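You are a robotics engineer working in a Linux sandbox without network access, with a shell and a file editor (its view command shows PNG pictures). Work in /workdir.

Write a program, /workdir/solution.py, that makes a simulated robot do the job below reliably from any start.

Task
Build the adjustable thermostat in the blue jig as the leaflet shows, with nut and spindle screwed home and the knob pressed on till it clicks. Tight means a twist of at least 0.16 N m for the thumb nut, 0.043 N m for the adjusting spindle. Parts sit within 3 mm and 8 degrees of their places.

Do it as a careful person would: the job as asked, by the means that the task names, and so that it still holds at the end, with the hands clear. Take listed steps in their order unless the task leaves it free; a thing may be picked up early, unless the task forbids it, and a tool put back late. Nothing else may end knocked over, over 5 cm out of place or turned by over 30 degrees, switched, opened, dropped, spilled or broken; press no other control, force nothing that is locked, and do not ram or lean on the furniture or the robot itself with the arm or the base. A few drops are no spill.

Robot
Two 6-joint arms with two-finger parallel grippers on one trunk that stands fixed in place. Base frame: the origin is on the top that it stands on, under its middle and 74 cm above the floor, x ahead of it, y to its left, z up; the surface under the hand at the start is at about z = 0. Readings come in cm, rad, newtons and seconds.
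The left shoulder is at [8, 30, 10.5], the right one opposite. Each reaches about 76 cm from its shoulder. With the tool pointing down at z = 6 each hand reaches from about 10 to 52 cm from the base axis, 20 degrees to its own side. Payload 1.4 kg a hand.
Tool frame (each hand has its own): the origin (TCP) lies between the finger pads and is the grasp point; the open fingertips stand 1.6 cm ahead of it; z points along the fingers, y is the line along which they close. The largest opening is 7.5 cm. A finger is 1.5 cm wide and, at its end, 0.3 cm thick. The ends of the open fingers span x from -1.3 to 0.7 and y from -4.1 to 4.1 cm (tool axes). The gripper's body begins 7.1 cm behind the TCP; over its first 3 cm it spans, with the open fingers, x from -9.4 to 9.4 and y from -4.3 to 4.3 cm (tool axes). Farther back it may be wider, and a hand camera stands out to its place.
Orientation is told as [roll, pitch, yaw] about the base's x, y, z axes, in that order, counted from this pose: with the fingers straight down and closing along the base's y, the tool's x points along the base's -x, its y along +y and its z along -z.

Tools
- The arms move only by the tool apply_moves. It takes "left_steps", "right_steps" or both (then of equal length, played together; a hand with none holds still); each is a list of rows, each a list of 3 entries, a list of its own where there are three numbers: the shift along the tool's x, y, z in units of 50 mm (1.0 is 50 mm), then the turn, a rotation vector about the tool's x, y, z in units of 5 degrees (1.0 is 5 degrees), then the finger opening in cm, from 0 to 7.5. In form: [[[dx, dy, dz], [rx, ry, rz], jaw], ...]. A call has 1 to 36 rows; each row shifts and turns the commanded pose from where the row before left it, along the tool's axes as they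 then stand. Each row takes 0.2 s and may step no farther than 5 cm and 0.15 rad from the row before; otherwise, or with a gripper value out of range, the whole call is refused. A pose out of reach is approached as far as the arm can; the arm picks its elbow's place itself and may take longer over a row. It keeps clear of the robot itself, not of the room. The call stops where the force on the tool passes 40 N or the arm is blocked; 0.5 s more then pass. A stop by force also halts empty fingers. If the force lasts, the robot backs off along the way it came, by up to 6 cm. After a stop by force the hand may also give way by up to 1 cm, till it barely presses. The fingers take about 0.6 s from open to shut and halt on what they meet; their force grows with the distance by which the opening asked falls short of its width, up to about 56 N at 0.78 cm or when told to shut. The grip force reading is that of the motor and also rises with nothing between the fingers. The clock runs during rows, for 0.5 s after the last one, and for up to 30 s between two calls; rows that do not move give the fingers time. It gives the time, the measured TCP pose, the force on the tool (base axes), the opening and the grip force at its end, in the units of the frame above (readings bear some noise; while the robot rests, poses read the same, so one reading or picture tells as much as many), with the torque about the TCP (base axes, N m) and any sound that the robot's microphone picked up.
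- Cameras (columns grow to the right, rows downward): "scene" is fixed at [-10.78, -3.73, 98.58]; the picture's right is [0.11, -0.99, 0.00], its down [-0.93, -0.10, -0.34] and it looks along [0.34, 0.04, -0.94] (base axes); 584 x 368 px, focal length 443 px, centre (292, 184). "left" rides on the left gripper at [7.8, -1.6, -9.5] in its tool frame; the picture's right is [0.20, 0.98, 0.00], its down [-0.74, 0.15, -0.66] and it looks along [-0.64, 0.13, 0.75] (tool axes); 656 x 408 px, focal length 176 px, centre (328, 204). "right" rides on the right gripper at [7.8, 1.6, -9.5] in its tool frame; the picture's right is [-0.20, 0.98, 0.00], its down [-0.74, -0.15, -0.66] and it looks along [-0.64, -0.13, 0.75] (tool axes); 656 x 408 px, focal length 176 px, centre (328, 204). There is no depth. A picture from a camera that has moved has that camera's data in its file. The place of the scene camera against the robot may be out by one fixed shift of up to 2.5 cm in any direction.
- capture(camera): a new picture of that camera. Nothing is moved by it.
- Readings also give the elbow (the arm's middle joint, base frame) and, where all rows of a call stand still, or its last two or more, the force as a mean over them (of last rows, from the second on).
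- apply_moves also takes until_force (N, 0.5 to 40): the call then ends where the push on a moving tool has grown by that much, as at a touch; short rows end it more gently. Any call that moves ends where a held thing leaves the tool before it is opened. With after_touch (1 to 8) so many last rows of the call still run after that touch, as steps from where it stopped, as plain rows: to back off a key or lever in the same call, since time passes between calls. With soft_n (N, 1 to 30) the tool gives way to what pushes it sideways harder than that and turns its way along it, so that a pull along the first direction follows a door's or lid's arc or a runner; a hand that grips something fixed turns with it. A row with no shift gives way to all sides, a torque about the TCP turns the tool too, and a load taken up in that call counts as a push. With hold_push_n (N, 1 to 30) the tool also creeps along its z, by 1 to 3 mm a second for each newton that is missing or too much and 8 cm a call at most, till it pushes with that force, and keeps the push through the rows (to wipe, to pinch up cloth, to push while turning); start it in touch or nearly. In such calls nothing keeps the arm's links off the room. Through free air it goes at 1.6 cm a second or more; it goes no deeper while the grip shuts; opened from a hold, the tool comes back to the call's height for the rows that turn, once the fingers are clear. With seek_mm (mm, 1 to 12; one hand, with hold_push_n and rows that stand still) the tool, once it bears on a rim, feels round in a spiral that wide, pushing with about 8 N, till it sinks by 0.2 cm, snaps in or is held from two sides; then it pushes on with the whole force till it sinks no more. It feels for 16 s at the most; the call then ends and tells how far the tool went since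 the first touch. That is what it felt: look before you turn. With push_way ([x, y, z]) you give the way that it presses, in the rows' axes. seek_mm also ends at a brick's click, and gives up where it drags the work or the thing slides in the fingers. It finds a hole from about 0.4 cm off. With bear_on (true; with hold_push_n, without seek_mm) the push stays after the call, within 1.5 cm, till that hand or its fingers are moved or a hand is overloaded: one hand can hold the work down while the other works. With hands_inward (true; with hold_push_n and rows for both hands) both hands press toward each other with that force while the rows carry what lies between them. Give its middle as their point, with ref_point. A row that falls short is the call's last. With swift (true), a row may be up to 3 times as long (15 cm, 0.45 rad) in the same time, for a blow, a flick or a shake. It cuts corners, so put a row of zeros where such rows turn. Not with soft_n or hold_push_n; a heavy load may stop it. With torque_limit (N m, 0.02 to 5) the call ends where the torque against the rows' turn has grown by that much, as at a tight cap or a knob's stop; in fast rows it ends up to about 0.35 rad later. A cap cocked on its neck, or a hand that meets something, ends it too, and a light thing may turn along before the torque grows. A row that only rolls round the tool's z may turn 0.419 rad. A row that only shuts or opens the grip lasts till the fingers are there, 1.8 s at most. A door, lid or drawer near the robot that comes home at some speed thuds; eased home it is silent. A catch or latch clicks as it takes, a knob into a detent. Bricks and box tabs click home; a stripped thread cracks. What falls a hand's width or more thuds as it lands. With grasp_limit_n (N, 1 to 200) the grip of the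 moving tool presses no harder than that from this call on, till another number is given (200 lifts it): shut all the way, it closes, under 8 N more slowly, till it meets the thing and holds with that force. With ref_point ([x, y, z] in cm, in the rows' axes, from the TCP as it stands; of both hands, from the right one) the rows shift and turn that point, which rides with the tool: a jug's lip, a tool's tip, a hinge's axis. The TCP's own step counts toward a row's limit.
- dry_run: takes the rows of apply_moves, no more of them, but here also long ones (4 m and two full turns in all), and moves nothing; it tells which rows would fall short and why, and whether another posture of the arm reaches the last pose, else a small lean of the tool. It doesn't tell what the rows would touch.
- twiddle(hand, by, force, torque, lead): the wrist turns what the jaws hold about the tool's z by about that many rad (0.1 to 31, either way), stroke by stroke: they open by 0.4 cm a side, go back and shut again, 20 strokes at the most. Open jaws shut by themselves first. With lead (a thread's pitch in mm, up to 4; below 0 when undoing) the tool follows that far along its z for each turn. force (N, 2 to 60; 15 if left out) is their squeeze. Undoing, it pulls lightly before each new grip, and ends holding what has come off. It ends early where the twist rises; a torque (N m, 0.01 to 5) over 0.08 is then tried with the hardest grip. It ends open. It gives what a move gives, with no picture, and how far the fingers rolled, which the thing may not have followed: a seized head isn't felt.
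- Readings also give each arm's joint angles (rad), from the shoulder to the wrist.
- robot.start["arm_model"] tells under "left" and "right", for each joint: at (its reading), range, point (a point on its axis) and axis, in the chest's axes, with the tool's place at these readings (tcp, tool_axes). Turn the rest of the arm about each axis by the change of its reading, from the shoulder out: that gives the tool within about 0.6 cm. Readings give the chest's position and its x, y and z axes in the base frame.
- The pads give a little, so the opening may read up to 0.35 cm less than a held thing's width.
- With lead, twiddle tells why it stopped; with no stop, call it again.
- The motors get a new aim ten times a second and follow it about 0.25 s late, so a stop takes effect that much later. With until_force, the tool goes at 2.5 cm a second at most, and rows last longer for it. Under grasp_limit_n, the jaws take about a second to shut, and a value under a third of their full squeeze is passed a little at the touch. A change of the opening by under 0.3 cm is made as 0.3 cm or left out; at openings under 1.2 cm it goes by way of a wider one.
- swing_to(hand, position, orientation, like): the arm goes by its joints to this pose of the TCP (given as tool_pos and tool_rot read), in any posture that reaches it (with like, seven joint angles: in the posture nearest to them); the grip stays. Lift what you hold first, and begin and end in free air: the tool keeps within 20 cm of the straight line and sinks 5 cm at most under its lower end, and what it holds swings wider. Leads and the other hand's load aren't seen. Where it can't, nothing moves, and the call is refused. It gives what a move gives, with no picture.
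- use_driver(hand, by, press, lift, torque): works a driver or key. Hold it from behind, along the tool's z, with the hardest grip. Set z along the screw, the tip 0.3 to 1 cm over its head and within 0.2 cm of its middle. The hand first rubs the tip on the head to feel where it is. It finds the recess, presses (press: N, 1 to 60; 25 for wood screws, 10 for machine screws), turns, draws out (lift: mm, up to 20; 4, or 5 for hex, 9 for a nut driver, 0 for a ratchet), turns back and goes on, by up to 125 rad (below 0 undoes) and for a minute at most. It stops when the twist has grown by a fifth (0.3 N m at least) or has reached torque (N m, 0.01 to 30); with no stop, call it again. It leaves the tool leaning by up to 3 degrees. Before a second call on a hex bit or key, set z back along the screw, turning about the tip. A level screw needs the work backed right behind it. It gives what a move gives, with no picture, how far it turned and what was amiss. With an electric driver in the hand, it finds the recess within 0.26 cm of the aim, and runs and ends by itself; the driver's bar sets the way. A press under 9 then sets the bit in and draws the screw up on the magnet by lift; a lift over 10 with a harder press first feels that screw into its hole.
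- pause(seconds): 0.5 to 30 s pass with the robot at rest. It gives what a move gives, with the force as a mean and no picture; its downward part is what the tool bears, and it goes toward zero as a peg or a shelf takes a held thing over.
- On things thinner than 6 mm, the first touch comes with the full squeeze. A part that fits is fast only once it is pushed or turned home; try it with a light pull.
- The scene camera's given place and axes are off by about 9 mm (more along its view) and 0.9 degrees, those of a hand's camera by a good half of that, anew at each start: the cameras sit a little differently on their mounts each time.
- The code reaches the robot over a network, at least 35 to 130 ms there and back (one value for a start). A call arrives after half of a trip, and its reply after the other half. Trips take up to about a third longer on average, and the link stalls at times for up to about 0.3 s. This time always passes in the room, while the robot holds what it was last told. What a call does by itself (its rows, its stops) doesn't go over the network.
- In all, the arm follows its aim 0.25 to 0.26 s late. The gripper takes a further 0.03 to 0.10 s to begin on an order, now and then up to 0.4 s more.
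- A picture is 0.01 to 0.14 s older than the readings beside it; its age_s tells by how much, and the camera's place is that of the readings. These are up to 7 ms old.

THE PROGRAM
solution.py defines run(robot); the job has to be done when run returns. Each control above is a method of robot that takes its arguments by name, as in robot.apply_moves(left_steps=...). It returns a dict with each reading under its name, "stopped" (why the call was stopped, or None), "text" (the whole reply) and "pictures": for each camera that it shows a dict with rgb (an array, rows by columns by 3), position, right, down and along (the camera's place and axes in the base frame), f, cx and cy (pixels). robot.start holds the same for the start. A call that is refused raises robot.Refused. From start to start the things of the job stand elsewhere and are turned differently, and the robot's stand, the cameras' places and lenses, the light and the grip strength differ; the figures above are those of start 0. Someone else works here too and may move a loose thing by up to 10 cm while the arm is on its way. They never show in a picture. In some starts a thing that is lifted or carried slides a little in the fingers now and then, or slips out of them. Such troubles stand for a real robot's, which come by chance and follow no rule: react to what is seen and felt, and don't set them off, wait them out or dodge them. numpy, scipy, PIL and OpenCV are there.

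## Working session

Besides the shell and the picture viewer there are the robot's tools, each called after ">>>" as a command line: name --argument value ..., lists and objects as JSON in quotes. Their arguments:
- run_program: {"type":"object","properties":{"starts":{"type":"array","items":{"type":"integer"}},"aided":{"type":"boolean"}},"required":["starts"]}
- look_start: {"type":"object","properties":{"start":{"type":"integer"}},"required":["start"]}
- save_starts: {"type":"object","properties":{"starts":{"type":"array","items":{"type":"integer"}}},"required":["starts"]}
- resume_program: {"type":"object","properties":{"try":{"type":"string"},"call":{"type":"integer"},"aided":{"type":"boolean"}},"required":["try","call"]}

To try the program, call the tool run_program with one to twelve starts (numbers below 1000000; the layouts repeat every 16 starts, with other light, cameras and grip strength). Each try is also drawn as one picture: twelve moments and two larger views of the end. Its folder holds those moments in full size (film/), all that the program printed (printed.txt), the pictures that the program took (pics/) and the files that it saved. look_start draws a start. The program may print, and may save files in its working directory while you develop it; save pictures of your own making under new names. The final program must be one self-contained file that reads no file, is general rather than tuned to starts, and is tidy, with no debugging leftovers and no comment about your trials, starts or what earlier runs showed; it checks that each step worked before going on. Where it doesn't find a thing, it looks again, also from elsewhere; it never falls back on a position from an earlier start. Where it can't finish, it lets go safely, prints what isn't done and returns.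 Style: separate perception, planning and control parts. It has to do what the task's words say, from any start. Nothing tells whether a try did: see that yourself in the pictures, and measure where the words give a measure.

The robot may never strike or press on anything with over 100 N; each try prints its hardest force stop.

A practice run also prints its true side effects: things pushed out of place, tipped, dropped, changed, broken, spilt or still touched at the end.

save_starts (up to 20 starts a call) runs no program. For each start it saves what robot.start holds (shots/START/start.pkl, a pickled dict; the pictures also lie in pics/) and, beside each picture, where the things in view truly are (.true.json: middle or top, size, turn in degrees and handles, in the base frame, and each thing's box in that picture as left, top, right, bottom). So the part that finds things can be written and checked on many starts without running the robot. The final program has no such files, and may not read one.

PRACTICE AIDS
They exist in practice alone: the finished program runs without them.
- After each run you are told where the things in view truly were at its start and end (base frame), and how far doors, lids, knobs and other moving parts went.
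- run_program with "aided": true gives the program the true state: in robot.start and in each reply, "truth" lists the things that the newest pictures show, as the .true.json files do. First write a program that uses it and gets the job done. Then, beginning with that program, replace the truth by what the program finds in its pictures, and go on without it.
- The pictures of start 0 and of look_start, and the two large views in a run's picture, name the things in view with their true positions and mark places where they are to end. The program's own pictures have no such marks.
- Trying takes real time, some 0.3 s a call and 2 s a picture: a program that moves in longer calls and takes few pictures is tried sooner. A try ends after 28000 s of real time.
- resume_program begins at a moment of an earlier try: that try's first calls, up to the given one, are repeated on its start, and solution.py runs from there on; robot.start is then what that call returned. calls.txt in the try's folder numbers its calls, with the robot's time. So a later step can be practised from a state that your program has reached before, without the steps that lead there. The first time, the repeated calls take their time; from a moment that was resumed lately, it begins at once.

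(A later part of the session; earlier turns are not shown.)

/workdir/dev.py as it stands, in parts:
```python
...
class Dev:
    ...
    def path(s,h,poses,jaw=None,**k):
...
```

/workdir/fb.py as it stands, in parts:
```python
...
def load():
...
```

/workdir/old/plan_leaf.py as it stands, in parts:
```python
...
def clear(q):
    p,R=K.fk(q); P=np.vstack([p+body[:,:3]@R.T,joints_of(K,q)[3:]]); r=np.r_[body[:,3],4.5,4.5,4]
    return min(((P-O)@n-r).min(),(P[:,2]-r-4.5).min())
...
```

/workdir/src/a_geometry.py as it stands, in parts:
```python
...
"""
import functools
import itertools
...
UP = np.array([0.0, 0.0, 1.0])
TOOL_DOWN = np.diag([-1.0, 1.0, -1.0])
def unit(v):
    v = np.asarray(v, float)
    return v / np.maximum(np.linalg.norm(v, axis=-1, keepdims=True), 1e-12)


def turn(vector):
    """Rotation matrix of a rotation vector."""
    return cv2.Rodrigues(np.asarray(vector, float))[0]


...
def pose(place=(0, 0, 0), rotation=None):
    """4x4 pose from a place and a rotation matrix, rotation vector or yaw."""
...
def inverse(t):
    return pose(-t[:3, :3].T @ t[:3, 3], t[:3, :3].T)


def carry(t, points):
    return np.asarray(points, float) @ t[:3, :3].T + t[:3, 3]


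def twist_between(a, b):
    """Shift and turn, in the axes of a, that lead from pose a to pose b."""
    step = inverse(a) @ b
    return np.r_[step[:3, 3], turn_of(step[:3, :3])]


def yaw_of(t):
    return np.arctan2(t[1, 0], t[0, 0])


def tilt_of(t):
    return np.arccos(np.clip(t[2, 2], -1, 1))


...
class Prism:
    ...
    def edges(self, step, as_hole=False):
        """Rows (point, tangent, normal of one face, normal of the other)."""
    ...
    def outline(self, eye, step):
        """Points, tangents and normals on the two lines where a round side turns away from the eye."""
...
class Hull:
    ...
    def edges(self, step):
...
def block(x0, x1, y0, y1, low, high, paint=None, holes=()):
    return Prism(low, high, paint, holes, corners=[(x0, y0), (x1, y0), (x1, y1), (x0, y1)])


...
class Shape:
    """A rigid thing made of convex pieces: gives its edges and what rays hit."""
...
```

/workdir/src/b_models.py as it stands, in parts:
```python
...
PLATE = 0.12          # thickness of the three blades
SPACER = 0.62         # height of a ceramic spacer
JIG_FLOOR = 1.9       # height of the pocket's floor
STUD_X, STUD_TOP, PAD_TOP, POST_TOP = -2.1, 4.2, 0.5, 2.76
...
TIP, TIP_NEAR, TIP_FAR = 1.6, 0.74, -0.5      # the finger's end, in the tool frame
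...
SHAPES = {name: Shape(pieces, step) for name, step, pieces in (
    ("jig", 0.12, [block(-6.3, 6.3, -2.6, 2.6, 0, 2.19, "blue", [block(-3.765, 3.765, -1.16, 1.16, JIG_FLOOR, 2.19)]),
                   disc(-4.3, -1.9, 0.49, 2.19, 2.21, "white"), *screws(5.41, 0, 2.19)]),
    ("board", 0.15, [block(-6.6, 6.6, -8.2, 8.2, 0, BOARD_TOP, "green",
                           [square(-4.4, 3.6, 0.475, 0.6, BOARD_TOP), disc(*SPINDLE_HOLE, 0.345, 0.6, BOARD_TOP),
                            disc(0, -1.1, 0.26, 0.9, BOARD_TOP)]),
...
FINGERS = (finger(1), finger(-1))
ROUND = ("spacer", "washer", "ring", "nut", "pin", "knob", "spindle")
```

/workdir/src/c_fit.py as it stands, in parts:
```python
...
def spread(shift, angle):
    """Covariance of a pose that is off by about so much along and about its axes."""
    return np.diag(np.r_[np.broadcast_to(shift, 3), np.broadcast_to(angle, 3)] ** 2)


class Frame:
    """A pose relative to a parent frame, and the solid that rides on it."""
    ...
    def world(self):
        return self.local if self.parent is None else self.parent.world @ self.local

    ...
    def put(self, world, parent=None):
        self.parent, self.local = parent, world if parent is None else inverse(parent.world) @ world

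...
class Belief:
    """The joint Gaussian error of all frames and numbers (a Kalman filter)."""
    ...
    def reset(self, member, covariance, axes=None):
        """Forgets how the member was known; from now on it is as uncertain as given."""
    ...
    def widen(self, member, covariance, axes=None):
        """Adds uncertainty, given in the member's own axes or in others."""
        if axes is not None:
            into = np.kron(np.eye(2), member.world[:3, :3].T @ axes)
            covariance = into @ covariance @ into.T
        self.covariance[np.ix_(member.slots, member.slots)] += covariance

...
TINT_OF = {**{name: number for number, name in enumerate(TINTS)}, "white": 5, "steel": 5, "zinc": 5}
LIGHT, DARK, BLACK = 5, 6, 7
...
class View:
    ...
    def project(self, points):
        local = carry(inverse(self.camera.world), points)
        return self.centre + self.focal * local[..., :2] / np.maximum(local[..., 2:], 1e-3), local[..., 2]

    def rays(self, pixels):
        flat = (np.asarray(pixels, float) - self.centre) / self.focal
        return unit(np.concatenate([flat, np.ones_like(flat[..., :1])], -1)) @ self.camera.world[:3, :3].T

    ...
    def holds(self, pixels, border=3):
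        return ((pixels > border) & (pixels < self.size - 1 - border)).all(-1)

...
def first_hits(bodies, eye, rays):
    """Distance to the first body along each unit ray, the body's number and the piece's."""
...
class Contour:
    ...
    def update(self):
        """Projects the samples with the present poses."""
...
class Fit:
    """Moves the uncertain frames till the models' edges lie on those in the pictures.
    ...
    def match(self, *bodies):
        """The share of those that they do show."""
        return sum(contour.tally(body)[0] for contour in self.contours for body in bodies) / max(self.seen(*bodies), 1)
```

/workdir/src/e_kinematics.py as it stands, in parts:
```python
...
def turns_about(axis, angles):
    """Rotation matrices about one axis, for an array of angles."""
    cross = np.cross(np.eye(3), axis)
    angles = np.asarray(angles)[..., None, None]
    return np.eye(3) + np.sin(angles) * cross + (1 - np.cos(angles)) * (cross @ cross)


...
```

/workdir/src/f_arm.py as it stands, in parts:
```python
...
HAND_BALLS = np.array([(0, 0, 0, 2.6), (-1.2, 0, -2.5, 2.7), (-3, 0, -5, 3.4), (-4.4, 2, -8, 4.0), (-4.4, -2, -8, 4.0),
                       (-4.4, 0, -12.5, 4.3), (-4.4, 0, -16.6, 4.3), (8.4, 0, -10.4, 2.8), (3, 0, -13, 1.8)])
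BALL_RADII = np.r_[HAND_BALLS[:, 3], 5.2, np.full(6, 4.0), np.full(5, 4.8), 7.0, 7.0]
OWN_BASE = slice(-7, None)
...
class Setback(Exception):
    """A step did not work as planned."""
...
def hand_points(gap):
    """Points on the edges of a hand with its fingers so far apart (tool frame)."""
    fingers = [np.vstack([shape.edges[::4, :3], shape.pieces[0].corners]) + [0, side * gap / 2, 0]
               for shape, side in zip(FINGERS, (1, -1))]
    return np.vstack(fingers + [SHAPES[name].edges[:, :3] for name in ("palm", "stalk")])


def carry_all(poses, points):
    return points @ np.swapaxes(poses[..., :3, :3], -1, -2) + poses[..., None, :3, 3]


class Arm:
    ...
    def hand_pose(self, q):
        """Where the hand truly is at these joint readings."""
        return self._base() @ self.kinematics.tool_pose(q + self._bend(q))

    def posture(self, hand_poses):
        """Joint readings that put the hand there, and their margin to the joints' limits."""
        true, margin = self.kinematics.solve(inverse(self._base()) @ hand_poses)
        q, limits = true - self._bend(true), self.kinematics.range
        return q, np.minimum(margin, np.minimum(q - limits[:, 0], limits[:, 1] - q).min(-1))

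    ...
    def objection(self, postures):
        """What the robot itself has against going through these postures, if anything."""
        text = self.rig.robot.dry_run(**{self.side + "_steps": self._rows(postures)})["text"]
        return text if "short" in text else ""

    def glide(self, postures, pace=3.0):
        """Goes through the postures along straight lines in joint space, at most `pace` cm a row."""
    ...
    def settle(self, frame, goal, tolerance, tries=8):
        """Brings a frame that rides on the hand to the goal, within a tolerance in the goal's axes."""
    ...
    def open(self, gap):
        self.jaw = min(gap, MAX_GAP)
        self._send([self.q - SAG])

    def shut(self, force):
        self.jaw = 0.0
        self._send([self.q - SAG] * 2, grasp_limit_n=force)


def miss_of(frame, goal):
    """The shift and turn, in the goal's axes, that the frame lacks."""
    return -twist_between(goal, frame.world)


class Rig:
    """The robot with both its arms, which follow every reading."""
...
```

```bash
cd /workdir && cat > src/d_find.py <<'E'
from c_fit import *
# =============================================================================
# Perception: finding things on the table
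# =============================================================================

CELL = 0.25
CELLS = np.stack(np.meshgrid(np.arange(-6, 62, CELL), np.arange(-56, 56, CELL), indexing="ij"), -1)
SQUARE_ON = -np.pi / 2       # the yaw of something that faces the robot


def clear_of(view, solids):
    """Which pixels of the view none of the solids covers."""
    pixels = np.stack(np.meshgrid(np.arange(2, view.size[0], 4), np.arange(2, view.size[1], 4)), -1)
    hit = np.isfinite(first_hits(solids, view.camera.place, view.rays(pixels.reshape(-1, 2)))[0])
    covered = cv2.dilate(hit.reshape(pixels.shape[:2]).astype(np.uint8), np.ones((3, 3), np.uint8))
    return cv2.resize(covered, tuple(view.size), interpolation=cv2.INTER_NEAREST) == 0


class Still(View):
    """A view that stays valid after its camera has moved on."""

    def __init__(self, view, robot_solids):
        self.__dict__.update(view.__dict__)
        self.camera = Frame(view.camera.world)
        self.solids = [Frame(solid.world, None, solid.shape) for solid in robot_solids]
        self.clear = clear_of(self, self.solids)

    def from_above(self, level, layers):
        """Picture layers laid out on a level plane, and the pixels per cm that each cell is seen with."""
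        points = np.dstack([CELLS, np.full(CELLS.shape[:2], level)])
        pixels, depth = self.project(points)
        seen = self.holds(pixels) & (depth > 1)
        pixels = (pixels * seen[..., None]).astype(np.float32)
        seen &= cv2.remap(self.clear.astype(np.uint8), pixels, None, cv2.INTER_NEAREST) > 0
        sharpness = self.focal * np.sqrt((self.camera.place[2] - level) / np.maximum(depth, 1) ** 3)
        steepness = unit(self.camera.place - points)[..., 2]
        return cv2.remap(layers, pixels, None, cv2.INTER_LINEAR), seen * sharpness * (steepness > 0.4)


def tint_plan(stills, level):
    """The tints of the table from above, and which cells were seen."""
    total, weights = 0, 0
    for still in stills:
        tints, sharpness = still.from_above(level, still.tints)
        total, weights = total + tints * sharpness[..., None] ** 4, weights + sharpness ** 4
    return (total / np.maximum(weights, 1e-6)[..., None]).astype(np.float32), weights > 0


def find_fixtures(stills):
    """Rough poses of the jig, the board and the rack: patches of their colour with bare table around."""
    tints, seen = tint_plan(stills, 1.2)
    seen, found = seen.astype(np.float32), {}

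    def total(layer, size):
        return cv2.boxFilter(layer, -1, tuple(int(s / CELL) // 2 * 2 + 1 for s in size), normalize=False)
    for name, paint in (("jig", "blue"), ("board", "green"), ("rack", "green")):
        size = np.ptp(SHAPES[name].box, axis=0)[:2]
        colour, table = tints[..., TINT_OF[paint]], tints[..., DARK] + tints[..., BLACK]
        inside = total(colour, size) / (total(seen, size) + 0.15 * size.prod() / CELL ** 2)
        around = (total(table, size + 5) - total(table, size)) / (total(seen, size + 5) - total(seen, size) + 300)
        score = inside * around
        best = np.unravel_index(score.argmax(), score.shape)
        if score[best] > 0.2:
            found[name] = pose((*CELLS[best], 0), SQUARE_ON)
            tints[(np.abs(CELLS - CELLS[best]) < size[::-1] / 2 + 2).all(-1), TINT_OF[paint]] = 0
    return found
E
cat > src/g_scene.py <<'E'
from f_arm import *
from d_find import *
# =============================================================================
# Perception: the scene
# =============================================================================

class Scene:
    """Everything that is known to be on the table, kept up to date from pictures."""

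    def __init__(self, robot):
        self.belief = Belief()
        self.rig = Rig(robot, self.belief)
        self.fixtures, self.parts, self.obstacles = {}, [], []
        self.trunk = Frame(np.eye(4), None, SHAPES["trunk"])

    @property
    def things(self):
        return [*self.fixtures.values(), *self.parts]

    @property
    def robot_solids(self):
        return [self.trunk] + [solid for arm in self.rig.arms for solid in arm.solids]

    def add_fixture(self, name, where):
        self.fixtures[name] = self.belief.reset(Frame(where, None, SHAPES[name], name),
                                                spread((2, 2, 1e-3), (1e-4, 1e-4, 0.05)))

    def add_part(self, name, where):
        part = Frame(where, None, SHAPES[name], name)
        self.parts.append(part)
        self.rest(part, where, 0.15, 0.06)
        return part

    def rest(self, part, where, shift, angle, parent=None):
        """Notes that the part lies level there, give or take so much sideways and about the vertical."""
        part.put(where, parent)
        spun = part.name in ROUND and tilt_of(where) < 0.5
        self.belief.reset(part, spread((shift, shift, 0.015), (0.004, 0.004, 1e-4 if spun else angle)), np.eye(3))

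    def fit(self, views):
        """Brings the belief in line with these views of the present moment."""
        sightings = []
        for view in views:
            back = inverse(view.camera.world)
            near = [thing for thing in self.things for middle in [carry(back, thing.middle)]
                    if middle[2] > -thing.shape.radius and np.linalg.norm(middle) < 20 + 4 * thing.shape.radius]
            sightings.append((view, near or list(self.fixtures.values())))
        return Fit(self.belief, sightings, self.things + self.robot_solids)

    def look(self, *arms):
        return self.fit([arm.view() for arm in arms])

    def fit_fingers(self, arm):
        """Finds how the camera sits on its hand from the fingers' outline."""
        return Fit(self.belief, [(arm.view(), arm.fingers)], arm.body).match(*arm.fingers)
E
cat > src/h_plan.py <<'E'
from g_scene import *
# =============================================================================
# Planning: grips, viewpoints and routes
# =============================================================================

Grip = collections.namedtuple("Grip", "hand width lean")
Transfer = collections.namedtuple("Transfer", "merit arm hold width goal")

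ALONG, ACROSS, QUARTERS = (0, np.pi), (np.pi / 2, -np.pi / 2), np.arange(4) * np.pi / 2
ANY_TURN = np.arange(24) * np.pi / 12
# Where the pads may meet each part: x, z, how far the fingertips reach past that, the width, the hand's yaws.
CONTACTS = {
    "bracket": [(STUD_X, 2.3, 0.8, 0.49, QUARTERS), (3.3, 2.1, 0.7, 1.2, ALONG), (3.3, 2.1, 0.7, 0.69, ACROSS)],
    "bimetal": [(x, 0.06, 0.3, 1.38 - 0.054 * x, ALONG) for x in (1.9, 2.2, 2.5)] + [(0.3, 0.06, 0.3, 1.8, ALONG)],
    "copper": [(x, 0.06, 0.28, 1.8, ALONG) for x in (0.0, 0.3, 0.55)],
    "brass": [(x, 0.06, 0.28, 1.8, ALONG) for x in (0.15, 0.4, 0.65)],
    "bridge": [(x, 0.1, 0.3, 1.8, ALONG) for x in (2.2, 2.5, 2.8, 3.1, 3.4)],
    "tube": [(0, 1.55, 0.5, 0.85, (0,))], "pin": [(0, 1.0, 0.33, 0.4, (0,))],
    "spacer": [(0, 0.42, 0.33, 2.21, (0,))], "ring": [(0, 0.25, 0.25, 2.42, (0,))],
    "washer": [(0, 0.09, 0.1, 1.41, (0,))], "nut": [(0, 0.7, 0.5, 2.4, (0,))],
    "knob": [(0, 0.9, 0.6, 2.56, (0,))], "spindle": [(0, 2.5, 0.42, 1.8, (0,))],
}
LEANS = (0.0, 0.17, -0.17, 0.35, -0.35, 0.52, -0.52)
SPARE_GAP = 0.8       # how much wider than a part the fingers open
ROUTE_MARGIN = 1.5


def raised(poses, height):
    return pose(height * UP) @ poses


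def turns_of(name):
    """The turns about its axis that leave a part as it was."""
    return ANY_TURN if name in ROUND else QUARTERS if name == "tube" else np.zeros(1)


def finger_room(points, gap):
    """How near points in the tool frame come to the fingers."""
    return min(shape.distance(points - [0, side * gap / 2, 0], 1.0).min(initial=1.0)
               for shape, side in zip(FINGERS, (1, -1)))


@functools.cache
def grips_for(name, leans):
    """Hand poses in the part's frame at which the fingers meet nothing but the contact."""
    grips = []
    for (x, z, bite, width, yaws), lean in itertools.product(CONTACTS[name], leans):
        middle = 0.0 if name in ("nut", "spindle", "knob") else 0.12
        to_low_corner = 0.0 if name == "spindle" else -0.35 * np.clip(lean / 0.3, -1, 1)
        for yaw in yaws:
            hand = pose((x, 0, z), turn(yaw * UP) @ turn((0, lean, 0)) @ TOOL_DOWN)
            hand = hand @ pose((-middle - to_low_corner, 0, bite - TIP))
            if finger_room(carry(inverse(hand), SHAPES[name].edges[:, :3]), width + 0.1) > 0:
                grips.append(Grip(hand, width, lean))
    return grips


class Planner:
    """Finds postures and routes that keep the arms clear of the table, its things and each other."""

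    def __init__(self, scene):
        self.scene, self.random = scene, np.random.default_rng(1)

    # ---- room ----

    def _gaps(self, points, things, within):
        """Each point's distance from the table and the things, up to a limit."""
        flat = points.reshape(-1, 3)
        gaps = np.minimum(flat[:, 2], within)
        tree = cKDTree(flat, balanced_tree=False, compact_nodes=False)
        for thing in things:
            near = tree.query_ball_point(thing.middle, thing.shape.radius + within)
            if near:
                gaps[near] = np.minimum(gaps[near], thing.shape.distance(carry(inverse(thing.world), flat[near]), within))
        return gaps.reshape(points.shape[:-1])

    def _arm_room(self, arm, postures, alone=False):
        """The room around the arm's links; `alone` leaves out the other arm."""
        balls, other = arm.balls(postures), self.scene.rig.other(arm)
        hand, links = slice(len(HAND_BALLS) + 1), slice(len(HAND_BALLS), OWN_BASE.start)

        def apart(first, first_radii, second, second_radii):
            distance = np.linalg.norm(first[..., :, None, :] - second[..., None, :, :], axis=-1)
            return (distance - first_radii[:, None] - second_radii).min((-1, -2))
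        theirs = slice(-2, None) if alone else slice(None)
        return np.min([(self._gaps(balls[..., links, :], self.scene.obstacles, 8.0) - BALL_RADII[links]).min(-1),
                       (np.linalg.norm(balls[..., :2], axis=-1) - BALL_RADII).min(-1) - 4.0,
                       apart(balls[..., hand, :], BALL_RADII[hand], balls[..., OWN_BASE, :], BALL_RADII[OWN_BASE]),
                       apart(balls, BALL_RADII, other.balls(other.q)[theirs], BALL_RADII[theirs])], axis=0)

    def _things(self, but=None):
        held = [arm.load for arm in self.scene.rig.arms]
        return [thing for thing in self.scene.things + self.scene.obstacles if thing is not but and thing not in held]

    def room(self, arm, postures):
        """The room around the arm, its hand and its load in each posture."""
        points = hand_points(np.ceil(arm.gap * 2) / 2)[::2]
        if arm.load:
            points = np.vstack([points, carry(arm.load.local, arm.load.shape.edges[::12, :3])])
        gaps = self._gaps(carry_all(arm.hand_pose(postures), points), self._things(), 2 * ROUTE_MARGIN)
        return np.minimum(gaps.min(-1), self._arm_room(arm, postures))

    def _hand_room(self, hand, gap, things):
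        """The room around a hand at work; parts of it that are far from the tips need more."""
        points = hand_points(round(gap, 1))
        outer = (self._gaps(carry(hand, points), things, 2.0) - 0.06 * (TIP - points[:, 2])).min()
        near = [carry(inverse(hand) @ thing.world, thing.shape.edges[::2, :3]) for thing in things
                if np.linalg.norm(thing.middle - hand[:3, 3]) < thing.shape.radius + 7]
        return min(outer, finger_room(np.vstack(near), gap)) if near else outer

    # ---- grips ----

    def stance(self, arm, grip, part, places, rise):
        """The best of the part's poses to work at with this grip, as (merit, pose), or None."""
        hands, things, best = places @ grip.hand, self._things(part), None
        postures, margins = arm.posture(np.array([hands, raised(hands, rise)]))
        ease = np.minimum(margins.min(0), 0.3) - 0.04 * np.abs(postures[0, :, 5])
        usable = np.flatnonzero((margins.min(0) > 0.045) & (np.abs(hands[:, 2, 1]) < 0.1))
        if len(usable):
            ease[usable] += 0.1 * np.minimum(self._arm_room(arm, postures[:, usable], True).min(0) - 1.5, 0) * 4
        for k in sorted(usable, key=lambda k: -ease[k]):
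            if ease[k] < -0.6 or (best and ease[k] + 0.8 < best[0] + 0.02):
                break
            touching, hovering = (self._hand_room(raised(hands[k], lift), grip.width + SPARE_GAP, things)
                                  for lift in (0.0, 0.5))
            merit = ease[k] + 1.5 * min(touching, 0.2) + min(hovering, 0.5)
            if touching > -0.09 and hovering > 0.12 and (best is None or merit > best[0]):
                best = (merit, places[k])
        return best

    def transfer(self, part, start, goal, rise, leans=LEANS, arms=None):
        """The best way to take the part from its start to the goal in one grip, or None."""
        turns = np.array([pose(rotation=angle) for angle in turns_of(part.name)])
        best = None
        for grip, arm in itertools.product(grips_for(part.name, leans), arms or self.scene.rig.arms):
            awkward = 0.8 * abs(grip.lean)
            if best and 2.2 - awkward < best.merit:
                continue
            pick = self.stance(arm, grip, part, start @ turns, 2.0)
            place = pick and self.stance(arm, grip, part, goal @ turns, rise)
            if place and (best is None or pick[0] + place[0] - awkward > best.merit):
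                spin = inverse(start) @ pick[1]
                best = Transfer(pick[0] + place[0] - awkward, arm, spin @ grip.hand, grip.width, place[1] @ inverse(spin))
        return best

    # ---- viewpoints ----

    def viewpoint(self, arm, target, distances, elevations, merit=None, sights=None):
        """A posture from which the arm's camera sees the target well, or None."""
        count, uniform = 12000, self.random.uniform
        azimuth, elevation = uniform(-np.pi, np.pi, count), uniform(*elevations, count)
        towards = np.c_[np.cos(elevation) * np.cos(azimuth), np.cos(elevation) * np.sin(azimuth), np.sin(elevation)]
        eyes = target + towards * uniform(*distances, count)[:, None]
        leans = Rotation.from_rotvec(self.random.normal(0, 0.45, (count, 3)) * [1, 1, 0]).as_matrix()
        cameras = np.tile(np.eye(4), (count, 1, 1))
        cameras[:, :3, :3] = leans @ turns_about(UP, uniform(-np.pi, np.pi, count)) @ TOOL_DOWN @ arm.camera.local[:3, :3]
        cameras[:, :3, 3] = eyes
        x, y, depth = np.einsum("na,nab->bn", target - eyes, cameras[:, :3, :3])
        postures, margins = arm.posture(cameras @ inverse(arm.camera.local))
        framed = (np.abs(x) < 1.2 * depth) & (np.abs(y) < 0.75 * depth)
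        past_hand = (y < -0.4 * depth) | (np.abs(x) > (0.75 + 0.04 * arm.gap) * depth + 0.55 * y)
        usable = np.flatnonzero(framed & past_hand & (margins > 0.06))
        worth = -0.05 * np.linalg.norm(eyes - target, axis=1) - 0.03 * depth - 0.08 * np.abs(postures - arm.q).max(1)
        worth = worth + (merit(towards) if merit else 0)
        usable = usable[self._arm_room(arm, postures[usable]) > ROUTE_MARGIN]
        solids = self._things() + [solid for solid in self.scene.robot_solids if solid not in arm.solids]
        sights = target[None] if sights is None else sights
        for k in sorted(usable, key=lambda k: -worth[k])[:150]:
            hidden = first_hits(solids, eyes[k], unit(sights - eyes[k]))[0] < np.linalg.norm(sights - eyes[k], axis=1) - 1.5
            if hidden.mean() < 0.3 and self.room(arm, postures[k:k + 1])[0] > ROUTE_MARGIN:
                if "no clear posture" not in arm.objection(postures[k:k + 1]):
                    return postures[k]
        return None

    # ---- routes ----

    def _is_clear(self, arm, stations):
        legs = [np.linspace(a, b, int(np.abs(b - a) @ [45, 45, 35, 25, 20, 12] / 2.0) + 2) for a, b in zip(stations, stations[1:])]
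        postures = np.vstack(legs)
        tips = arm.hand_pose(postures)[:, :3, 3]
        room = self.room(arm, postures)
        needed = ROUTE_MARGIN
        for end in (0, -1):
            needed = np.minimum(needed, min(0.7 * room[end], room[end] - 0.1) + 0.15 * np.linalg.norm(tips - tips[end], axis=1))
        return (room >= needed).all() and not arm.objection(postures[np.linspace(1, len(postures) - 1, 24).astype(int)])

    def route(self, arm, goal):
        """Postures that lead the arm to the goal posture: straight, over the top, or by a random way."""
        start, back, limits = arm.q, -np.eye(6)[1], arm.kinematics.range
        routes = [[goal]] + [[start + back * lift] * (lift > 0) + [goal + back * sink] * (sink > 0) + [goal]
                             for lift, sink in itertools.product((0, 0.12, 0.25, 0.45), repeat=2) if lift + sink]
        routes.sort(key=lambda route: np.linalg.norm(np.diff([start, *route], axis=0), axis=1).sum())
        for size in np.linspace(0.15, 0.7, 60):
            lift, sink = self.random.choice((0.1, 0.25), 2)
            way = (start + goal) / 2 + back * 0.4 + self.random.normal(0, size, 6)
            routes.append([start + back * lift, way, goal + back * sink, goal])
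        for route in routes:
            inside = all(((limits[:, 0] + 0.04 < q) & (q < limits[:, 1] - 0.04)).all() for q in route[:-1])
            if inside and self._is_clear(arm, [start, *route]):
                return route
        raise Setback(f"there is no clear way for the {arm.side} arm")
E
sed -i 's/^import functools/import collections\nimport functools/' src/a_geometry.py
```

```text
(no output)
```

```bash
cd /workdir && cat > src/i_job.py <<'E'
from h_plan import *
# =============================================================================
# Planning: the job, step by step
# =============================================================================

# A part's seat (x and z in the bracket), and the heights above it at which the part is clear
# of everything, meets its guide, and is let go.
Step = collections.namedtuple("Step", "name x z clear entry release")
STEPS = (Step("bracket", 0.0, 0.0, 0.3, 0.29, 0.0),
         Step("bimetal", STUD_X, 0.5, 3.7, 3.7, 0.4),
         Step("pin", STUD_X + CUP_X, 0.65, 2.1, 0.55, 0.1),
         Step("tube", STUD_X, 0.62, 3.6, 3.58, 0.4),
         Step("spacer", STUD_X, 0.62, 3.6, 2.08, 0.8),
         Step("copper", STUD_X, 1.24, 3.0, 1.46, 0.35),
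         Step("spacer", STUD_X, 1.36, 2.9, 1.34, 0.45),
         Step("brass", STUD_X, 1.98, 2.3, 0.72, 0.3),
         Step("spacer", STUD_X, 2.1, 2.1, 0.6, 0.15),
         Step("bridge", STUD_X, 2.75, 1.5, 1.45, 0.15),
         Step("washer", STUD_X, 2.94, 1.3, 1.26, 0.45),
         Step("nut", STUD_X, 3.11, 1.1, 1.09, 0.6),
         Step("spindle", STUD_X + BUSH_X, 2.45, 1.8, 1.0, 0.6),
         Step("ring", STUD_X + BUSH_X, 5.45, 1.7, 1.68, 0.6),
         Step("knob", STUD_X + BUSH_X, 5.87, 1.3, 1.26, 0.6))

PARKED = np.array([0.0, -0.5, 2.2, 0.05, np.pi / 2, 0.0])
OVERVIEW = np.array([0.4, -0.2, 1.7, 1.4, np.pi / 2, 0.4])
MIRRORED = np.array([-1, 1, 1, 1, 1, -1])
GRIP_FORCE = 20.0
ROUGH = np.array([0.12, 0.12, 0.15, 0.03, 0.03, 0.03])
GRIPPING = np.array([0.06, 0.03, 0.05, 0.015, 0.025, 0.025])


class Job:
    def __init__(self, robot):
        self.scene = Scene(robot)
        self.rig, self.belief, self.planner = self.scene.rig, self.scene.belief, Planner(self.scene)
        self.stack = []

    # ---- getting about ----

    def go(self, arm, posture):
        arm.glide(self.planner.route(arm, posture))

    def park(self, arm):
        if np.abs(arm.q - PARKED).max() > 0.1:
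            self.go(arm, PARKED)

    def go_over(self, arm, hand, heights):
        """Takes the hand to the first of these heights over the pose that is in easy reach."""
        postures, margins = arm.posture(np.array([raised(hand, height) for height in heights]))
        self.go(arm, postures[np.argmax(np.minimum(margins, 0.06))])

    def rise(self, arm, height):
        """Lifts the hand straight up, at first in fine steps."""
        start = arm.hand.world
        for lift in (0.35, 0.8):
            arm.settle(arm.hand, raised(start, lift), np.array([0.06, 0.06, 0.2, 0.03, 0.03, 0.03]), 2)
        postures, margins = arm.posture(np.array([raised(start, lift) for lift in np.linspace(0.8, height, 6)]))
        arm.glide([arm.q + postures[max(0, (margins > 0.04).sum() - 1)] - postures[0]], pace=1.0)

    # ---- getting to know the table ----

    def set_up(self):
        stills = []
        for arm, mirror in zip(self.rig.arms, (1, MIRRORED)):
            arm.glide([arm.q - 0.35 * np.eye(6)[1], PARKED])
            for gap in (MAX_GAP, 3.0, 0.0):
                arm.open(gap)
                self.scene.fit_fingers(arm)
        for arm, mirror in zip(self.rig.arms, (1, MIRRORED)):
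            arm.glide([OVERVIEW * mirror])
        stills = [Still(arm.view(), self.scene.robot_solids) for arm in self.rig.arms]
        for name, where in find_fixtures(stills).items():
            self.scene.add_fixture(name, where)
        self.scene.look(*self.rig.arms)
        jig = self.scene.fixtures["jig"].place
        self.scene.obstacles = [Frame(pose(jig + (20, 9, 0), SQUARE_ON - 0.1), None, SHAPES["leaflet"]),
                                Frame(pose(jig + (4, -45, 0)), None, Shape([block(-9, 9, -6, 6, 0, 10)], 3.0))]
        return stills

    def survey(self):
        stills = []
        for arm, side in zip(self.rig.arms, (1, -1)):
            self.park(self.rig.other(arm))
            for x, y in ((24, 2), (40, 6), (40, 22), (26, 18), (28, 34), (12, 14)):
                posture = self.planner.viewpoint(arm, np.array([x, side * y, 0.0]), (19, 27), (1.0, 1.5))
                if posture is not None:
                    self.go(arm, posture)
                    view = arm.view()
                    self.scene.fit([view])
                    stills.append(Still(view, self.scene.robot_solids))
        return stills

    # ---- handling ----

    def seat(self, step):
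        base = self.stack[0].world if self.stack else self.scene.fixtures["jig"].world @ pose(JIG_FLOOR * UP)
        return base @ pose((step.x, 0, step.z))

    def servo(self, arm, frame, goal, tolerance, watchers, tries=4):
        """Moves and looks in turn till the frame is seen to be at the goal."""
        for _ in range(tries):
            arm.settle(frame, goal(), tolerance)
            self.scene.look(*watchers)
            if (np.abs(miss_of(frame, goal())) < 1.4 * tolerance).all():
                return True
        return False

    def pick(self, part, way):
        arm, tip = way.arm, Frame(pose(TIP * UP), way.arm.hand)
        arm.open(way.width + SPARE_GAP)
        self.go_over(arm, part.world @ way.hold, (4.0, 3.0, 2.0))
        self.belief.widen(part, spread((0.1, 0.1, 0), 0), np.eye(3))
        fit = self.scene.look(arm)
        if fit.match(part) < 0.4:
            raise Setback(f"the {part.name} is not where it was")
        for height, tolerance in ((1.6, ROUGH), (0.7, ROUGH * [1, 0.5, 1, 1, 1, 1]), (0.0, GRIPPING)):
            self.servo(arm, tip, lambda: raised(part.world @ way.hold @ tip.local, height), tolerance, [arm])
        arm.shut(GRIP_FORCE)
        if abs(arm.gap - way.width + 0.1) > 0.3:
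            raise Setback(f"the fingers missed the {part.name}")
        self.take(arm, part, way.hold)
        self.scene.look(arm)
        self.rise(arm, 3.0)

    def take(self, arm, part, hold):
        """Notes that the part is in the hand, which has squared it up between the pads."""
        twist = twist_between(hold, inverse(part.world) @ arm.hand.world) * [1, 0, 1, 1, 1, 0]
        part.parent, part.local, arm.load = arm.hand, inverse(hold @ pose(twist[:3], twist[3:])), part
        self.belief.reset(part, spread((0.08, 0.02, 0.06), (0.03, 0.03, 0.015)), arm.hand.world[:3, :3])

    def watch(self, arm, target):
        """Brings the other hand's camera to where it sees the target from the side."""
        other, along = self.rig.other(arm), unit(arm.camera.place - target)
        posture = self.planner.viewpoint(other, target, (10, 22), (0.2, 0.9),
                                         lambda towards: -0.8 * (towards @ along) ** 2 - 0.4 * towards[:, 2])
        if posture is None:
            return [arm]
        self.go(other, posture)
        return [arm, other]

    def place(self, part, way, step):
        arm, jig = way.arm, self.scene.fixtures["jig"]
        spin = inverse(self.seat(step)) @ way.goal
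        self.go_over(arm, way.goal @ inverse(part.local), step.clear + np.array([2.5, 1.8, 1.2]))
        watchers = self.watch(arm, part.middle - 1.5 * UP)
        self.belief.widen(part, spread((0.1, 0.01, 0.1), (0.02, 0.05, 0.01)), arm.hand.world[:3, :3])
        self.scene.look(*watchers)
        yaw = 0.1 if part.name in ROUND else 0.006 if part.name in ("bracket", "bridge") else 0.015
        fine = np.array([0.022, 0.022, 0.08, 0.02, 0.02, yaw])
        self.servo(arm, part, lambda: raised(self.seat(step) @ spin, step.clear + 0.6), np.maximum(fine, 0.7 * ROUGH), watchers)
        heights = [*np.arange(step.entry + 0.2, step.clear + 0.3, 0.8)[::-1]]
        for height in heights:
            self.servo(arm, part, lambda: raised(self.seat(step) @ spin, height), fine * (1 if height == heights[-1] else 2), watchers, 6)
        seat = inverse(jig.world) @ self.seat(step) @ spin
        for height in np.linspace(heights[-1], step.release, int((heights[-1] - step.release) / 0.45) + 2)[1:]:
            if self.stack:
                self.belief.widen(self.stack[0], spread((0.02, 0.02, 0.005), (0.01, 0.004, 0.004)))
            self.belief.widen(part, spread(0.02, 0.01))
            self.servo(arm, part, lambda: raised(jig.world @ seat, height), fine * [1.5, 1.5, 1, 1, 1, 1.5], watchers, 2)
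        return watchers, spin

    def release(self, part, way, step, watchers, spin):
        arm = way.arm
        arm.open(way.width + 0.6)
        arm.load = None
        self.scene.rest(part, self.seat(step) @ spin, 0.04, 0.04, self.stack[0] if self.stack else self.scene.fixtures["jig"])
        self.belief.widen(part, spread((0, 0, 0.05), (0.02, 0.02, 0)))
        self.rise(arm, step.clear + 1.5)
        fit = self.scene.look(*watchers)
        self.stack.append(part)
        return fit

    def fit_part(self, step):
        part = next(part for part in self.scene.parts if part.name == step.name and part not in self.stack)
        way = self.planner.transfer(part, part.world, raised(self.seat(step), step.release), step.clear + 1.0 - step.release)
        if way is None:
            raise Setback(f"no grip takes the {part.name} to its seat")
        way = way._replace(goal=raised(way.goal, -step.release))
        self.park(self.rig.other(way.arm))
        self.pick(part, way)
        watchers, spin = self.place(part, way, step)
        self.release(part, way, step, watchers, spin)
E
cat > harness.py <<'E'
"""Development only: logging, overlays, checkpoints."""
import sys,os,pickle,time,json,glob,traceback
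sys.path[:0]=['/workdir/src','/workdir']
import i_job
from i_job import *
np.set_printoptions(precision=2,suppress=True,linewidth=200)
T0=time.time()
class Proxy:
    def __init__(s,robot,calls=0): s.__dict__.update(robot=robot,calls=calls,start=robot.start,Refused=robot.Refused,truth={},last=robot.start); s.note(robot.start)
    def note(s,r):
        tr=r.get('truth') or []
        if isinstance(tr,dict): tr=tr.get('things',[])
        s.now=tr
        for t in tr:
            k=(t['name'],)+(tuple(np.round(t['centre'][:2])) if 'spacer' in t['name'] else ()); s.truth[k]=t
    def __getattr__(s,name):
        f=getattr(s.robot,name)
        def g(**k):
            s.calls+=1; r=f(**k); s.note(r)
            if 'time' in r: s.last=r
            if r.get('stopped'): log('STOP',name,r['stopped'])
            return r
        return g
ROBOT=[None]; LOG=[None]
def log(*a,loud=False):
    if LOG[0] is None: LOG[0]=open('log.txt','w')
    r=ROBOT[0]; line=f"[{r.calls if r else 0} {time.time()-T0:.0f}s] "+' '.join(f'{x:.2f}' if isinstance(x,float) else str(x) for x in a)
    print(line,file=LOG[0],flush=True)
    if loud: print(line)
SH={**{k:v for k,v in SHAPES.items()},'f0':FINGERS[0],'f1':FINGERS[1]}; SHID={id(v):k for k,v in SH.items()}
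class P(pickle.Pickler):
    def persistent_id(s,o):
        if isinstance(o,Proxy): return 'robot'
        if isinstance(o,Shape): return SHID.get(id(o))
class U(pickle.Unpickler):
    def persistent_load(s,k): return ROBOT[0] if k=='robot' else SH[k]
def save(name,o):
    with open(name,'wb') as f: P(f).dump(o)
def load(name):
    with open(name,'rb') as f: return U(f).load()
def overlay(c,focus=None,s=3,half=(75,60),dots=True):
    v=c.view; im=cv2.resize(v.rgb[:,:,::-1].astype('u1'),None,fx=s,fy=s,interpolation=cv2.INTER_CUBIC)
    if dots:
      for p,o,k,cl,u in zip(c.pixels,c.offsets,c.contrast,c.clear,c.usable):
        if not u: continue
        col=(0,255,0) if (abs(o)<.8 and k>9) else (0,0,255)
        if not cl: col=(255,255,0) if col[1] else (255,0,255)
        cv2.circle(im,tuple(int(x) for x in ((p+.5)*s*16-8)),9,col,-1,cv2.LINE_AA,4)
    if focus is not None:
        x,y=np.clip(v.project(focus)[0],half,v.size-half).astype(int); im=im[(y-half[1])*s:(y+half[1])*s,(x-half[0])*s:(x+half[0])*s]
    return np.ascontiguousarray(im[::-1,::-1])
FOCUS=[None]; N=[0]
def wrap_method(cls,name,after=None,before=None):
    f=getattr(cls,name)
    def g(self,*a,**k):
        if before: before(self,*a,**k)
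        t=time.time(); r=f(self,*a,**k)
        if after: after(self,r,time.time()-t,*a,**k)
        return r
    setattr(cls,name,g)
def sig(b,f): return np.sqrt(np.diag(b.of(f)))*[10,10,10,1e3,1e3,1e3]
MM=np.array([10,10,10,1e3,1e3,1e3])
def after_fit(s,fit,dt,views,*a,**k):
    N[0]+=1; p=FOCUS[0]; os.makedirs('dbg',exist_ok=True)
    ims=[overlay(c,p.middle,4) if p else overlay(c,None,2) for c in fit.contours]
    im=np.hstack(ims); cv2.putText(im,f'{N[0]} {p.name if p else ""}',(4,16),0,.6,(0,255,255),1); cv2.imwrite(f'dbg/{N[0]:04d}.jpg',im,[1,88])
    txt=' '.join(f'{b.name[:5]}={fit.match(b):.2f}/{fit.seen(b):.0f}' for b in ([p] if p else [])+list(s.fixtures.values()) if fit.seen(b))
    hands=' '.join(a.side[0]+str((fit.moved[a.hand]*MM).round(1)) for a in s.rig.arms if a.hand in fit.moved)
    log(f'  look{N[0]} {dt:.1f}s',txt,hands,*(['part',(fit.moved[p]*MM).round(1),'sig',sig(s.belief,p).round(1)] if p in fit.moved else []))
def before_fit(s,views,*a,**k):
    if CFG.get('keep'):
        os.makedirs('dbg',exist_ok=True)
        for v in views: v.__dict__.pop('tints',None); v.rgb=v.rgb.astype('u1')
        save(f'dbg/{N[0]+1:04d}.pkl',(s,views,FOCUS[0]))
        for v in views: v.rgb=v.rgb.astype('f4')
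CFG={}
def instrument():
    wrap_method(Scene,'fit',after_fit,before_fit)
    wrap_method(Scene,'fit_fingers',lambda s,r,dt,arm:log('fingers',arm.side,arm.gap,r,arm.camera.local[:3,3],sig(s.belief,arm.camera).round(1)))
    st={}
    wrap_method(Arm,'settle',lambda s,r,dt,frame,goal,tol,*a:log('  settle',r,ROBOT[0].calls-st['n'],st['m'].round(1),'->',(miss_of(frame,goal)*MM).round(1)),lambda s,frame,goal,*a:st.update(n=ROBOT[0].calls,m=miss_of(frame,goal)*MM))
    wrap_method(Arm,'shut',lambda s,r,dt,f:log('shut',s.gap,ROBOT[0].last[s.side+'_grasp_force']))
    wrap_method(Planner,'route',lambda s,r,dt,arm,goal:log('route',arm.side,len(r),f'{dt:.1f}s',arm.hand_pose(goal)[:3,3].round(1)))
    wrap_method(Planner,'viewpoint',lambda s,r,dt,arm,target,*a,**k:log('viewpoint',arm.side,f'{dt:.1f}s',target,None if r is None else (arm.hand_pose(r)@arm.camera.local)[:3,3]-target))
    def tr(s,r,dt,part,start,*a,**k):
        log('transfer',part.name,start[:3,3],f'{dt:.1f}s',*([None] if r is None else [r.merit,r.arm.side,'contact',carry(r.hold,[0,0,TIP]),'toolz',(start@r.hold)[:3,2],'toolx',(start@r.hold)[:3,0],(r.goal@r.hold)[:3,0]]))
    wrap_method(Planner,'transfer',tr)
    wrap_method(Job,'pick',None,lambda s,part,*a,**k:FOCUS.__setitem__(0,part))
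NAMES={'thermostat bracket':'bracket','bimetal strip':'bimetal','ceramic push pin':'pin','ceramic spacer':'spacer','copper contact blade':'copper','brass contact blade':'brass','steel bridge':'bridge','washer':'washer','red stop ring':'ring','thumb nut':'nut','adjusting spindle':'spindle','black knob':'knob','square ceramic tube':'tube'}
def truth_pose(t):
    n=NAMES[t['name']]; c=np.array(t['centre'],float); y=np.radians(t['yaw'])
    if n=='spindle' and t['tilt']>45: return pose([c[0],c[1],.9],y)@pose(rotation=[0,-np.pi/2,0])@pose([0,0,-2.34])
    return pose([c[0],c[1],1.4 if n=='brass' and t['foot_top_z'][0]>.5 else t['foot_top_z'][0]],y)@pose([-SHAPES[n].middle[0],0,0])
def start(robot,**cfg):
    CFG.update(cfg); instrument(); ROBOT[0]=Proxy(robot); return ROBOT[0]
def checkpoint(job,name):
    save(f'ck_{name}.pkl',(job,ROBOT[0].calls,ROBOT[0].truth)); log('CHECKPOINT',name,'call',ROBOT[0].calls,loud=True)
def resume(path):
    job,ROBOT[0].__dict__['calls'],ROBOT[0].__dict__['truth']=load(path); return job
E
cat > solution.py <<'E'
import sys; sys.path.insert(0,'/workdir')
from harness import *
def run(robot):
    robot=start(robot,keep=True); job=Job(robot)
    first=job.set_up(); log({k:(f.place,np.degrees(yaw_of(f.world)).round(1)) for k,f in job.scene.fixtures.items()},loud=True)
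    stills=job.survey(); log({k:(f.place,np.degrees(yaw_of(f.world)).round(1)) for k,f in job.scene.fixtures.items()},loud=True)
    for a in job.rig.arms: job.park(a); log(a.side,a.faults.local*np.r_[[1e3]*12,10,10,10,1e3,1e3,1e3])
    scene=robot.capture(camera='scene')['pictures']['scene']
    for s in first+stills: s.__dict__.pop('tints',None); s.rgb=s.rgb.astype('u1')
    save('stills.pkl',(first,stills,scene,robot.truth,robot.now))
    checkpoint(job,'survey')
E
```

```text
(no output)
```

>>> run_program --starts '[5,7]' --aided true

```text
start 5: the program ran to its end; ended at 98 s after 71 calls; force stops 0; side effects: none; picture: runs/011_start5/film.png
truly, at the start (base frame, cm): thermostat bracket middle [43.5, -3.5, 2.1], turned -86.0 degrees; bimetal strip middle [25.2, 20.7, 1.8], turned -91.0 degrees; ceramic spacer middle [25.5, -14.6, 2.7], turned -90.0 degrees; copper contact blade middle [29.8, 21.0, 1.6], turned -90.0 degrees; ceramic spacer middle [27.8, -18.7, 1.9], turned -96.0 degrees; brass contact blade middle [34.4, 20.9, 1.4], turned -92.0 degrees; ceramic spacer middle [34.8, -23.2, 1.9], turned -52.0 degrees; steel bridge middle [38.5, 21.3, 1.8], turned -84.0 degrees; washer middle [33.9, -18.7, 1.7], turned -76.0 degrees; red stop ring middle [30.3, -23.4, 2.6], turned -90.0 degrees; thumb nut middle [22.9, 10.3, 0.6], turned 13.0 degrees; adjusting spindle middle [39.3, 9.8, 0.9], turned -35.0 degrees; black knob middle [34.6, -4.3, 0.9], turned 62.0 degrees; stiff-lead thermostat middle [37.6, -41.2, 4.7], turned -84.0 degrees; stiff-lead thermostat middle [31.4, -41.1, 4.7], turned -77.0 degrees; stiff-lead thermostat middle [37.6, -47.3, 4.7], turned -103.0 degrees
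truly, at the end (base frame, cm): thermostat bracket middle [43.5, -3.5, 2.1], turned -86.0 degrees; bimetal strip middle [25.2, 20.7, 1.8], turned -91.0 degrees; square ceramic tube middle [30.2, 14.0, 1.0], turned 121.0 degrees; ceramic spacer middle [25.5, -14.6, 2.7], turned -90.0 degrees; copper contact blade middle [29.8, 21.0, 1.6], turned -90.0 degrees; ceramic spacer middle [27.8, -18.7, 1.9], turned -96.0 degrees; brass contact blade middle [34.4, 20.9, 1.4], turned -92.0 degrees; ceramic spacer middle [34.8, -23.2, 1.9], turned -52.0 degrees; steel bridge middle [38.5, 21.3, 1.8], turned -84.0 degrees; red stop ring middle [30.3, -23.4, 2.6], turned -90.0 degrees; thumb nut middle [22.9, 10.3, 0.6], turned 13.0 degrees; adjusting spindle middle [39.3, 9.8, 0.9], turned -35.0 degrees; black knob middle [34.6, -4.3, 0.9], turned 62.0 degrees; stiff-lead thermostat middle [37.6, -41.2, 4.7], turned -84.0 degrees; stiff-lead thermostat middle [31.4, -41.1, 4.7], turned -77.0 degrees; stiff-lead thermostat middle [37.6, -47.3, 4.7], turned -103.0 degrees
[20 17s] {'jig': (array([27.21,  0.87,  0.  ]), np.float64(-90.2)), 'board': (array([ 31.13, -19.18,  -0.  ]), np.float64(-90.3)), 'rack': (array([31.86, 20.9 , -0.  ]), np.float64(-90.2))}
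[68 49s] {'jig': (array([26.6 ,  0.98,  0.  ]), np.float64(-89.8)), 'board': (array([ 30.65, -19.04,  -0.  ]), np.float64(-89.9)), 'rack': (array([31.1 , 21.04, -0.  ]), np.float64(-89.9))}
[71 52s] CHECKPOINT survey call 71

start 7: the program ran to its end; ended at 94 s after 68 calls; force stops 0; side effects: none; picture: runs/011_start7/film.png
truly, at the start (base frame, cm): thermostat bracket middle [11.8, 5.9, 2.1], turned -4.0 degrees; bimetal strip middle [19.5, 20.5, 1.8], turned -84.0 degrees; ceramic push pin middle [37.0, 1.1, 0.7], turned -6.0 degrees; square ceramic tube middle [33.6, 14.5, 1.0], turned -137.0 degrees; ceramic spacer middle [20.5, -14.6, 2.7], turned -90.0 degrees; copper contact blade middle [23.2, 19.8, 1.6], turned -91.0 degrees; ceramic spacer middle [29.3, -22.0, 1.9], turned -92.0 degrees; brass contact blade middle [28.6, 21.5, 1.4], turned -90.0 degrees; ceramic spacer middle [23.7, -18.7, 1.9], turned -119.0 degrees; steel bridge middle [34.2, 22.0, 1.8], turned -86.0 degrees; washer middle [30.6, -16.8, 1.7], turned -107.0 degrees; red stop ring middle [25.3, -23.4, 2.6], turned -90.0 degrees; thumb nut middle [40.6, -19.8, 0.6], turned -171.0 degrees; adjusting spindle middle [16.5, -24.5, 0.9], turned 51.0 degrees; black knob middle [19.8, -32.4, 0.9], turned -50.0 degrees; stiff-lead thermostat middle [32.6, -41.2, 4.7], turned -84.0 degrees
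truly, at the end (base frame, cm): thermostat bracket middle [11.8, 5.9, 2.1], turned -4.0 degrees; bimetal strip middle [19.5, 20.5, 1.8], turned -84.0 degrees; square ceramic tube middle [33.6, 14.5, 1.0], turned -137.0 degrees; ceramic spacer middle [20.5, -14.6, 2.7], turned -90.0 degrees; copper contact blade middle [23.2, 19.8, 1.6], turned -91.0 degrees; ceramic spacer middle [29.3, -22.0, 1.9], turned -92.0 degrees; brass contact blade middle [28.6, 21.5, 1.4], turned -90.0 degrees; ceramic spacer middle [23.7, -18.7, 1.9], turned -119.0 degrees; steel bridge middle [34.2, 22.0, 1.8], turned -86.0 degrees; washer middle [30.6, -16.8, 1.7], turned -107.0 degrees; red stop ring middle [25.3, -23.4, 2.6], turned -90.0 degrees; thumb nut middle [40.6, -19.8, 0.6], turned -171.0 degrees; adjusting spindle middle [16.5, -24.5, 0.9], turned 51.0 degrees; black knob middle [19.8, -32.4, 0.9], turned -50.0 degrees; stiff-lead thermostat middle [32.6, -41.2, 4.7], turned -84.0 degrees; stiff-lead thermostat middle [26.4, -41.1, 4.7], turned -77.0 degrees
[20 16s] {'jig': (array([22.51,  1.08,  0.  ]), np.float64(-89.5)), 'board': (array([ 26.69, -18.9 ,  -0.  ]), np.float64(-89.4)), 'rack': (array([26.84, 21.2 , -0.  ]), np.float64(-89.3))}
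[65 48s] {'jig': (array([23.55,  1.39,  0.  ]), np.float64(-89.2)), 'board': (array([ 27.84, -18.59,  -0.  ]), np.float64(-89.2)), 'rack': (array([27.77, 21.51, -0.  ]), np.float64(-89.1))}
[68 51s] CHECKPOINT survey call 68
```

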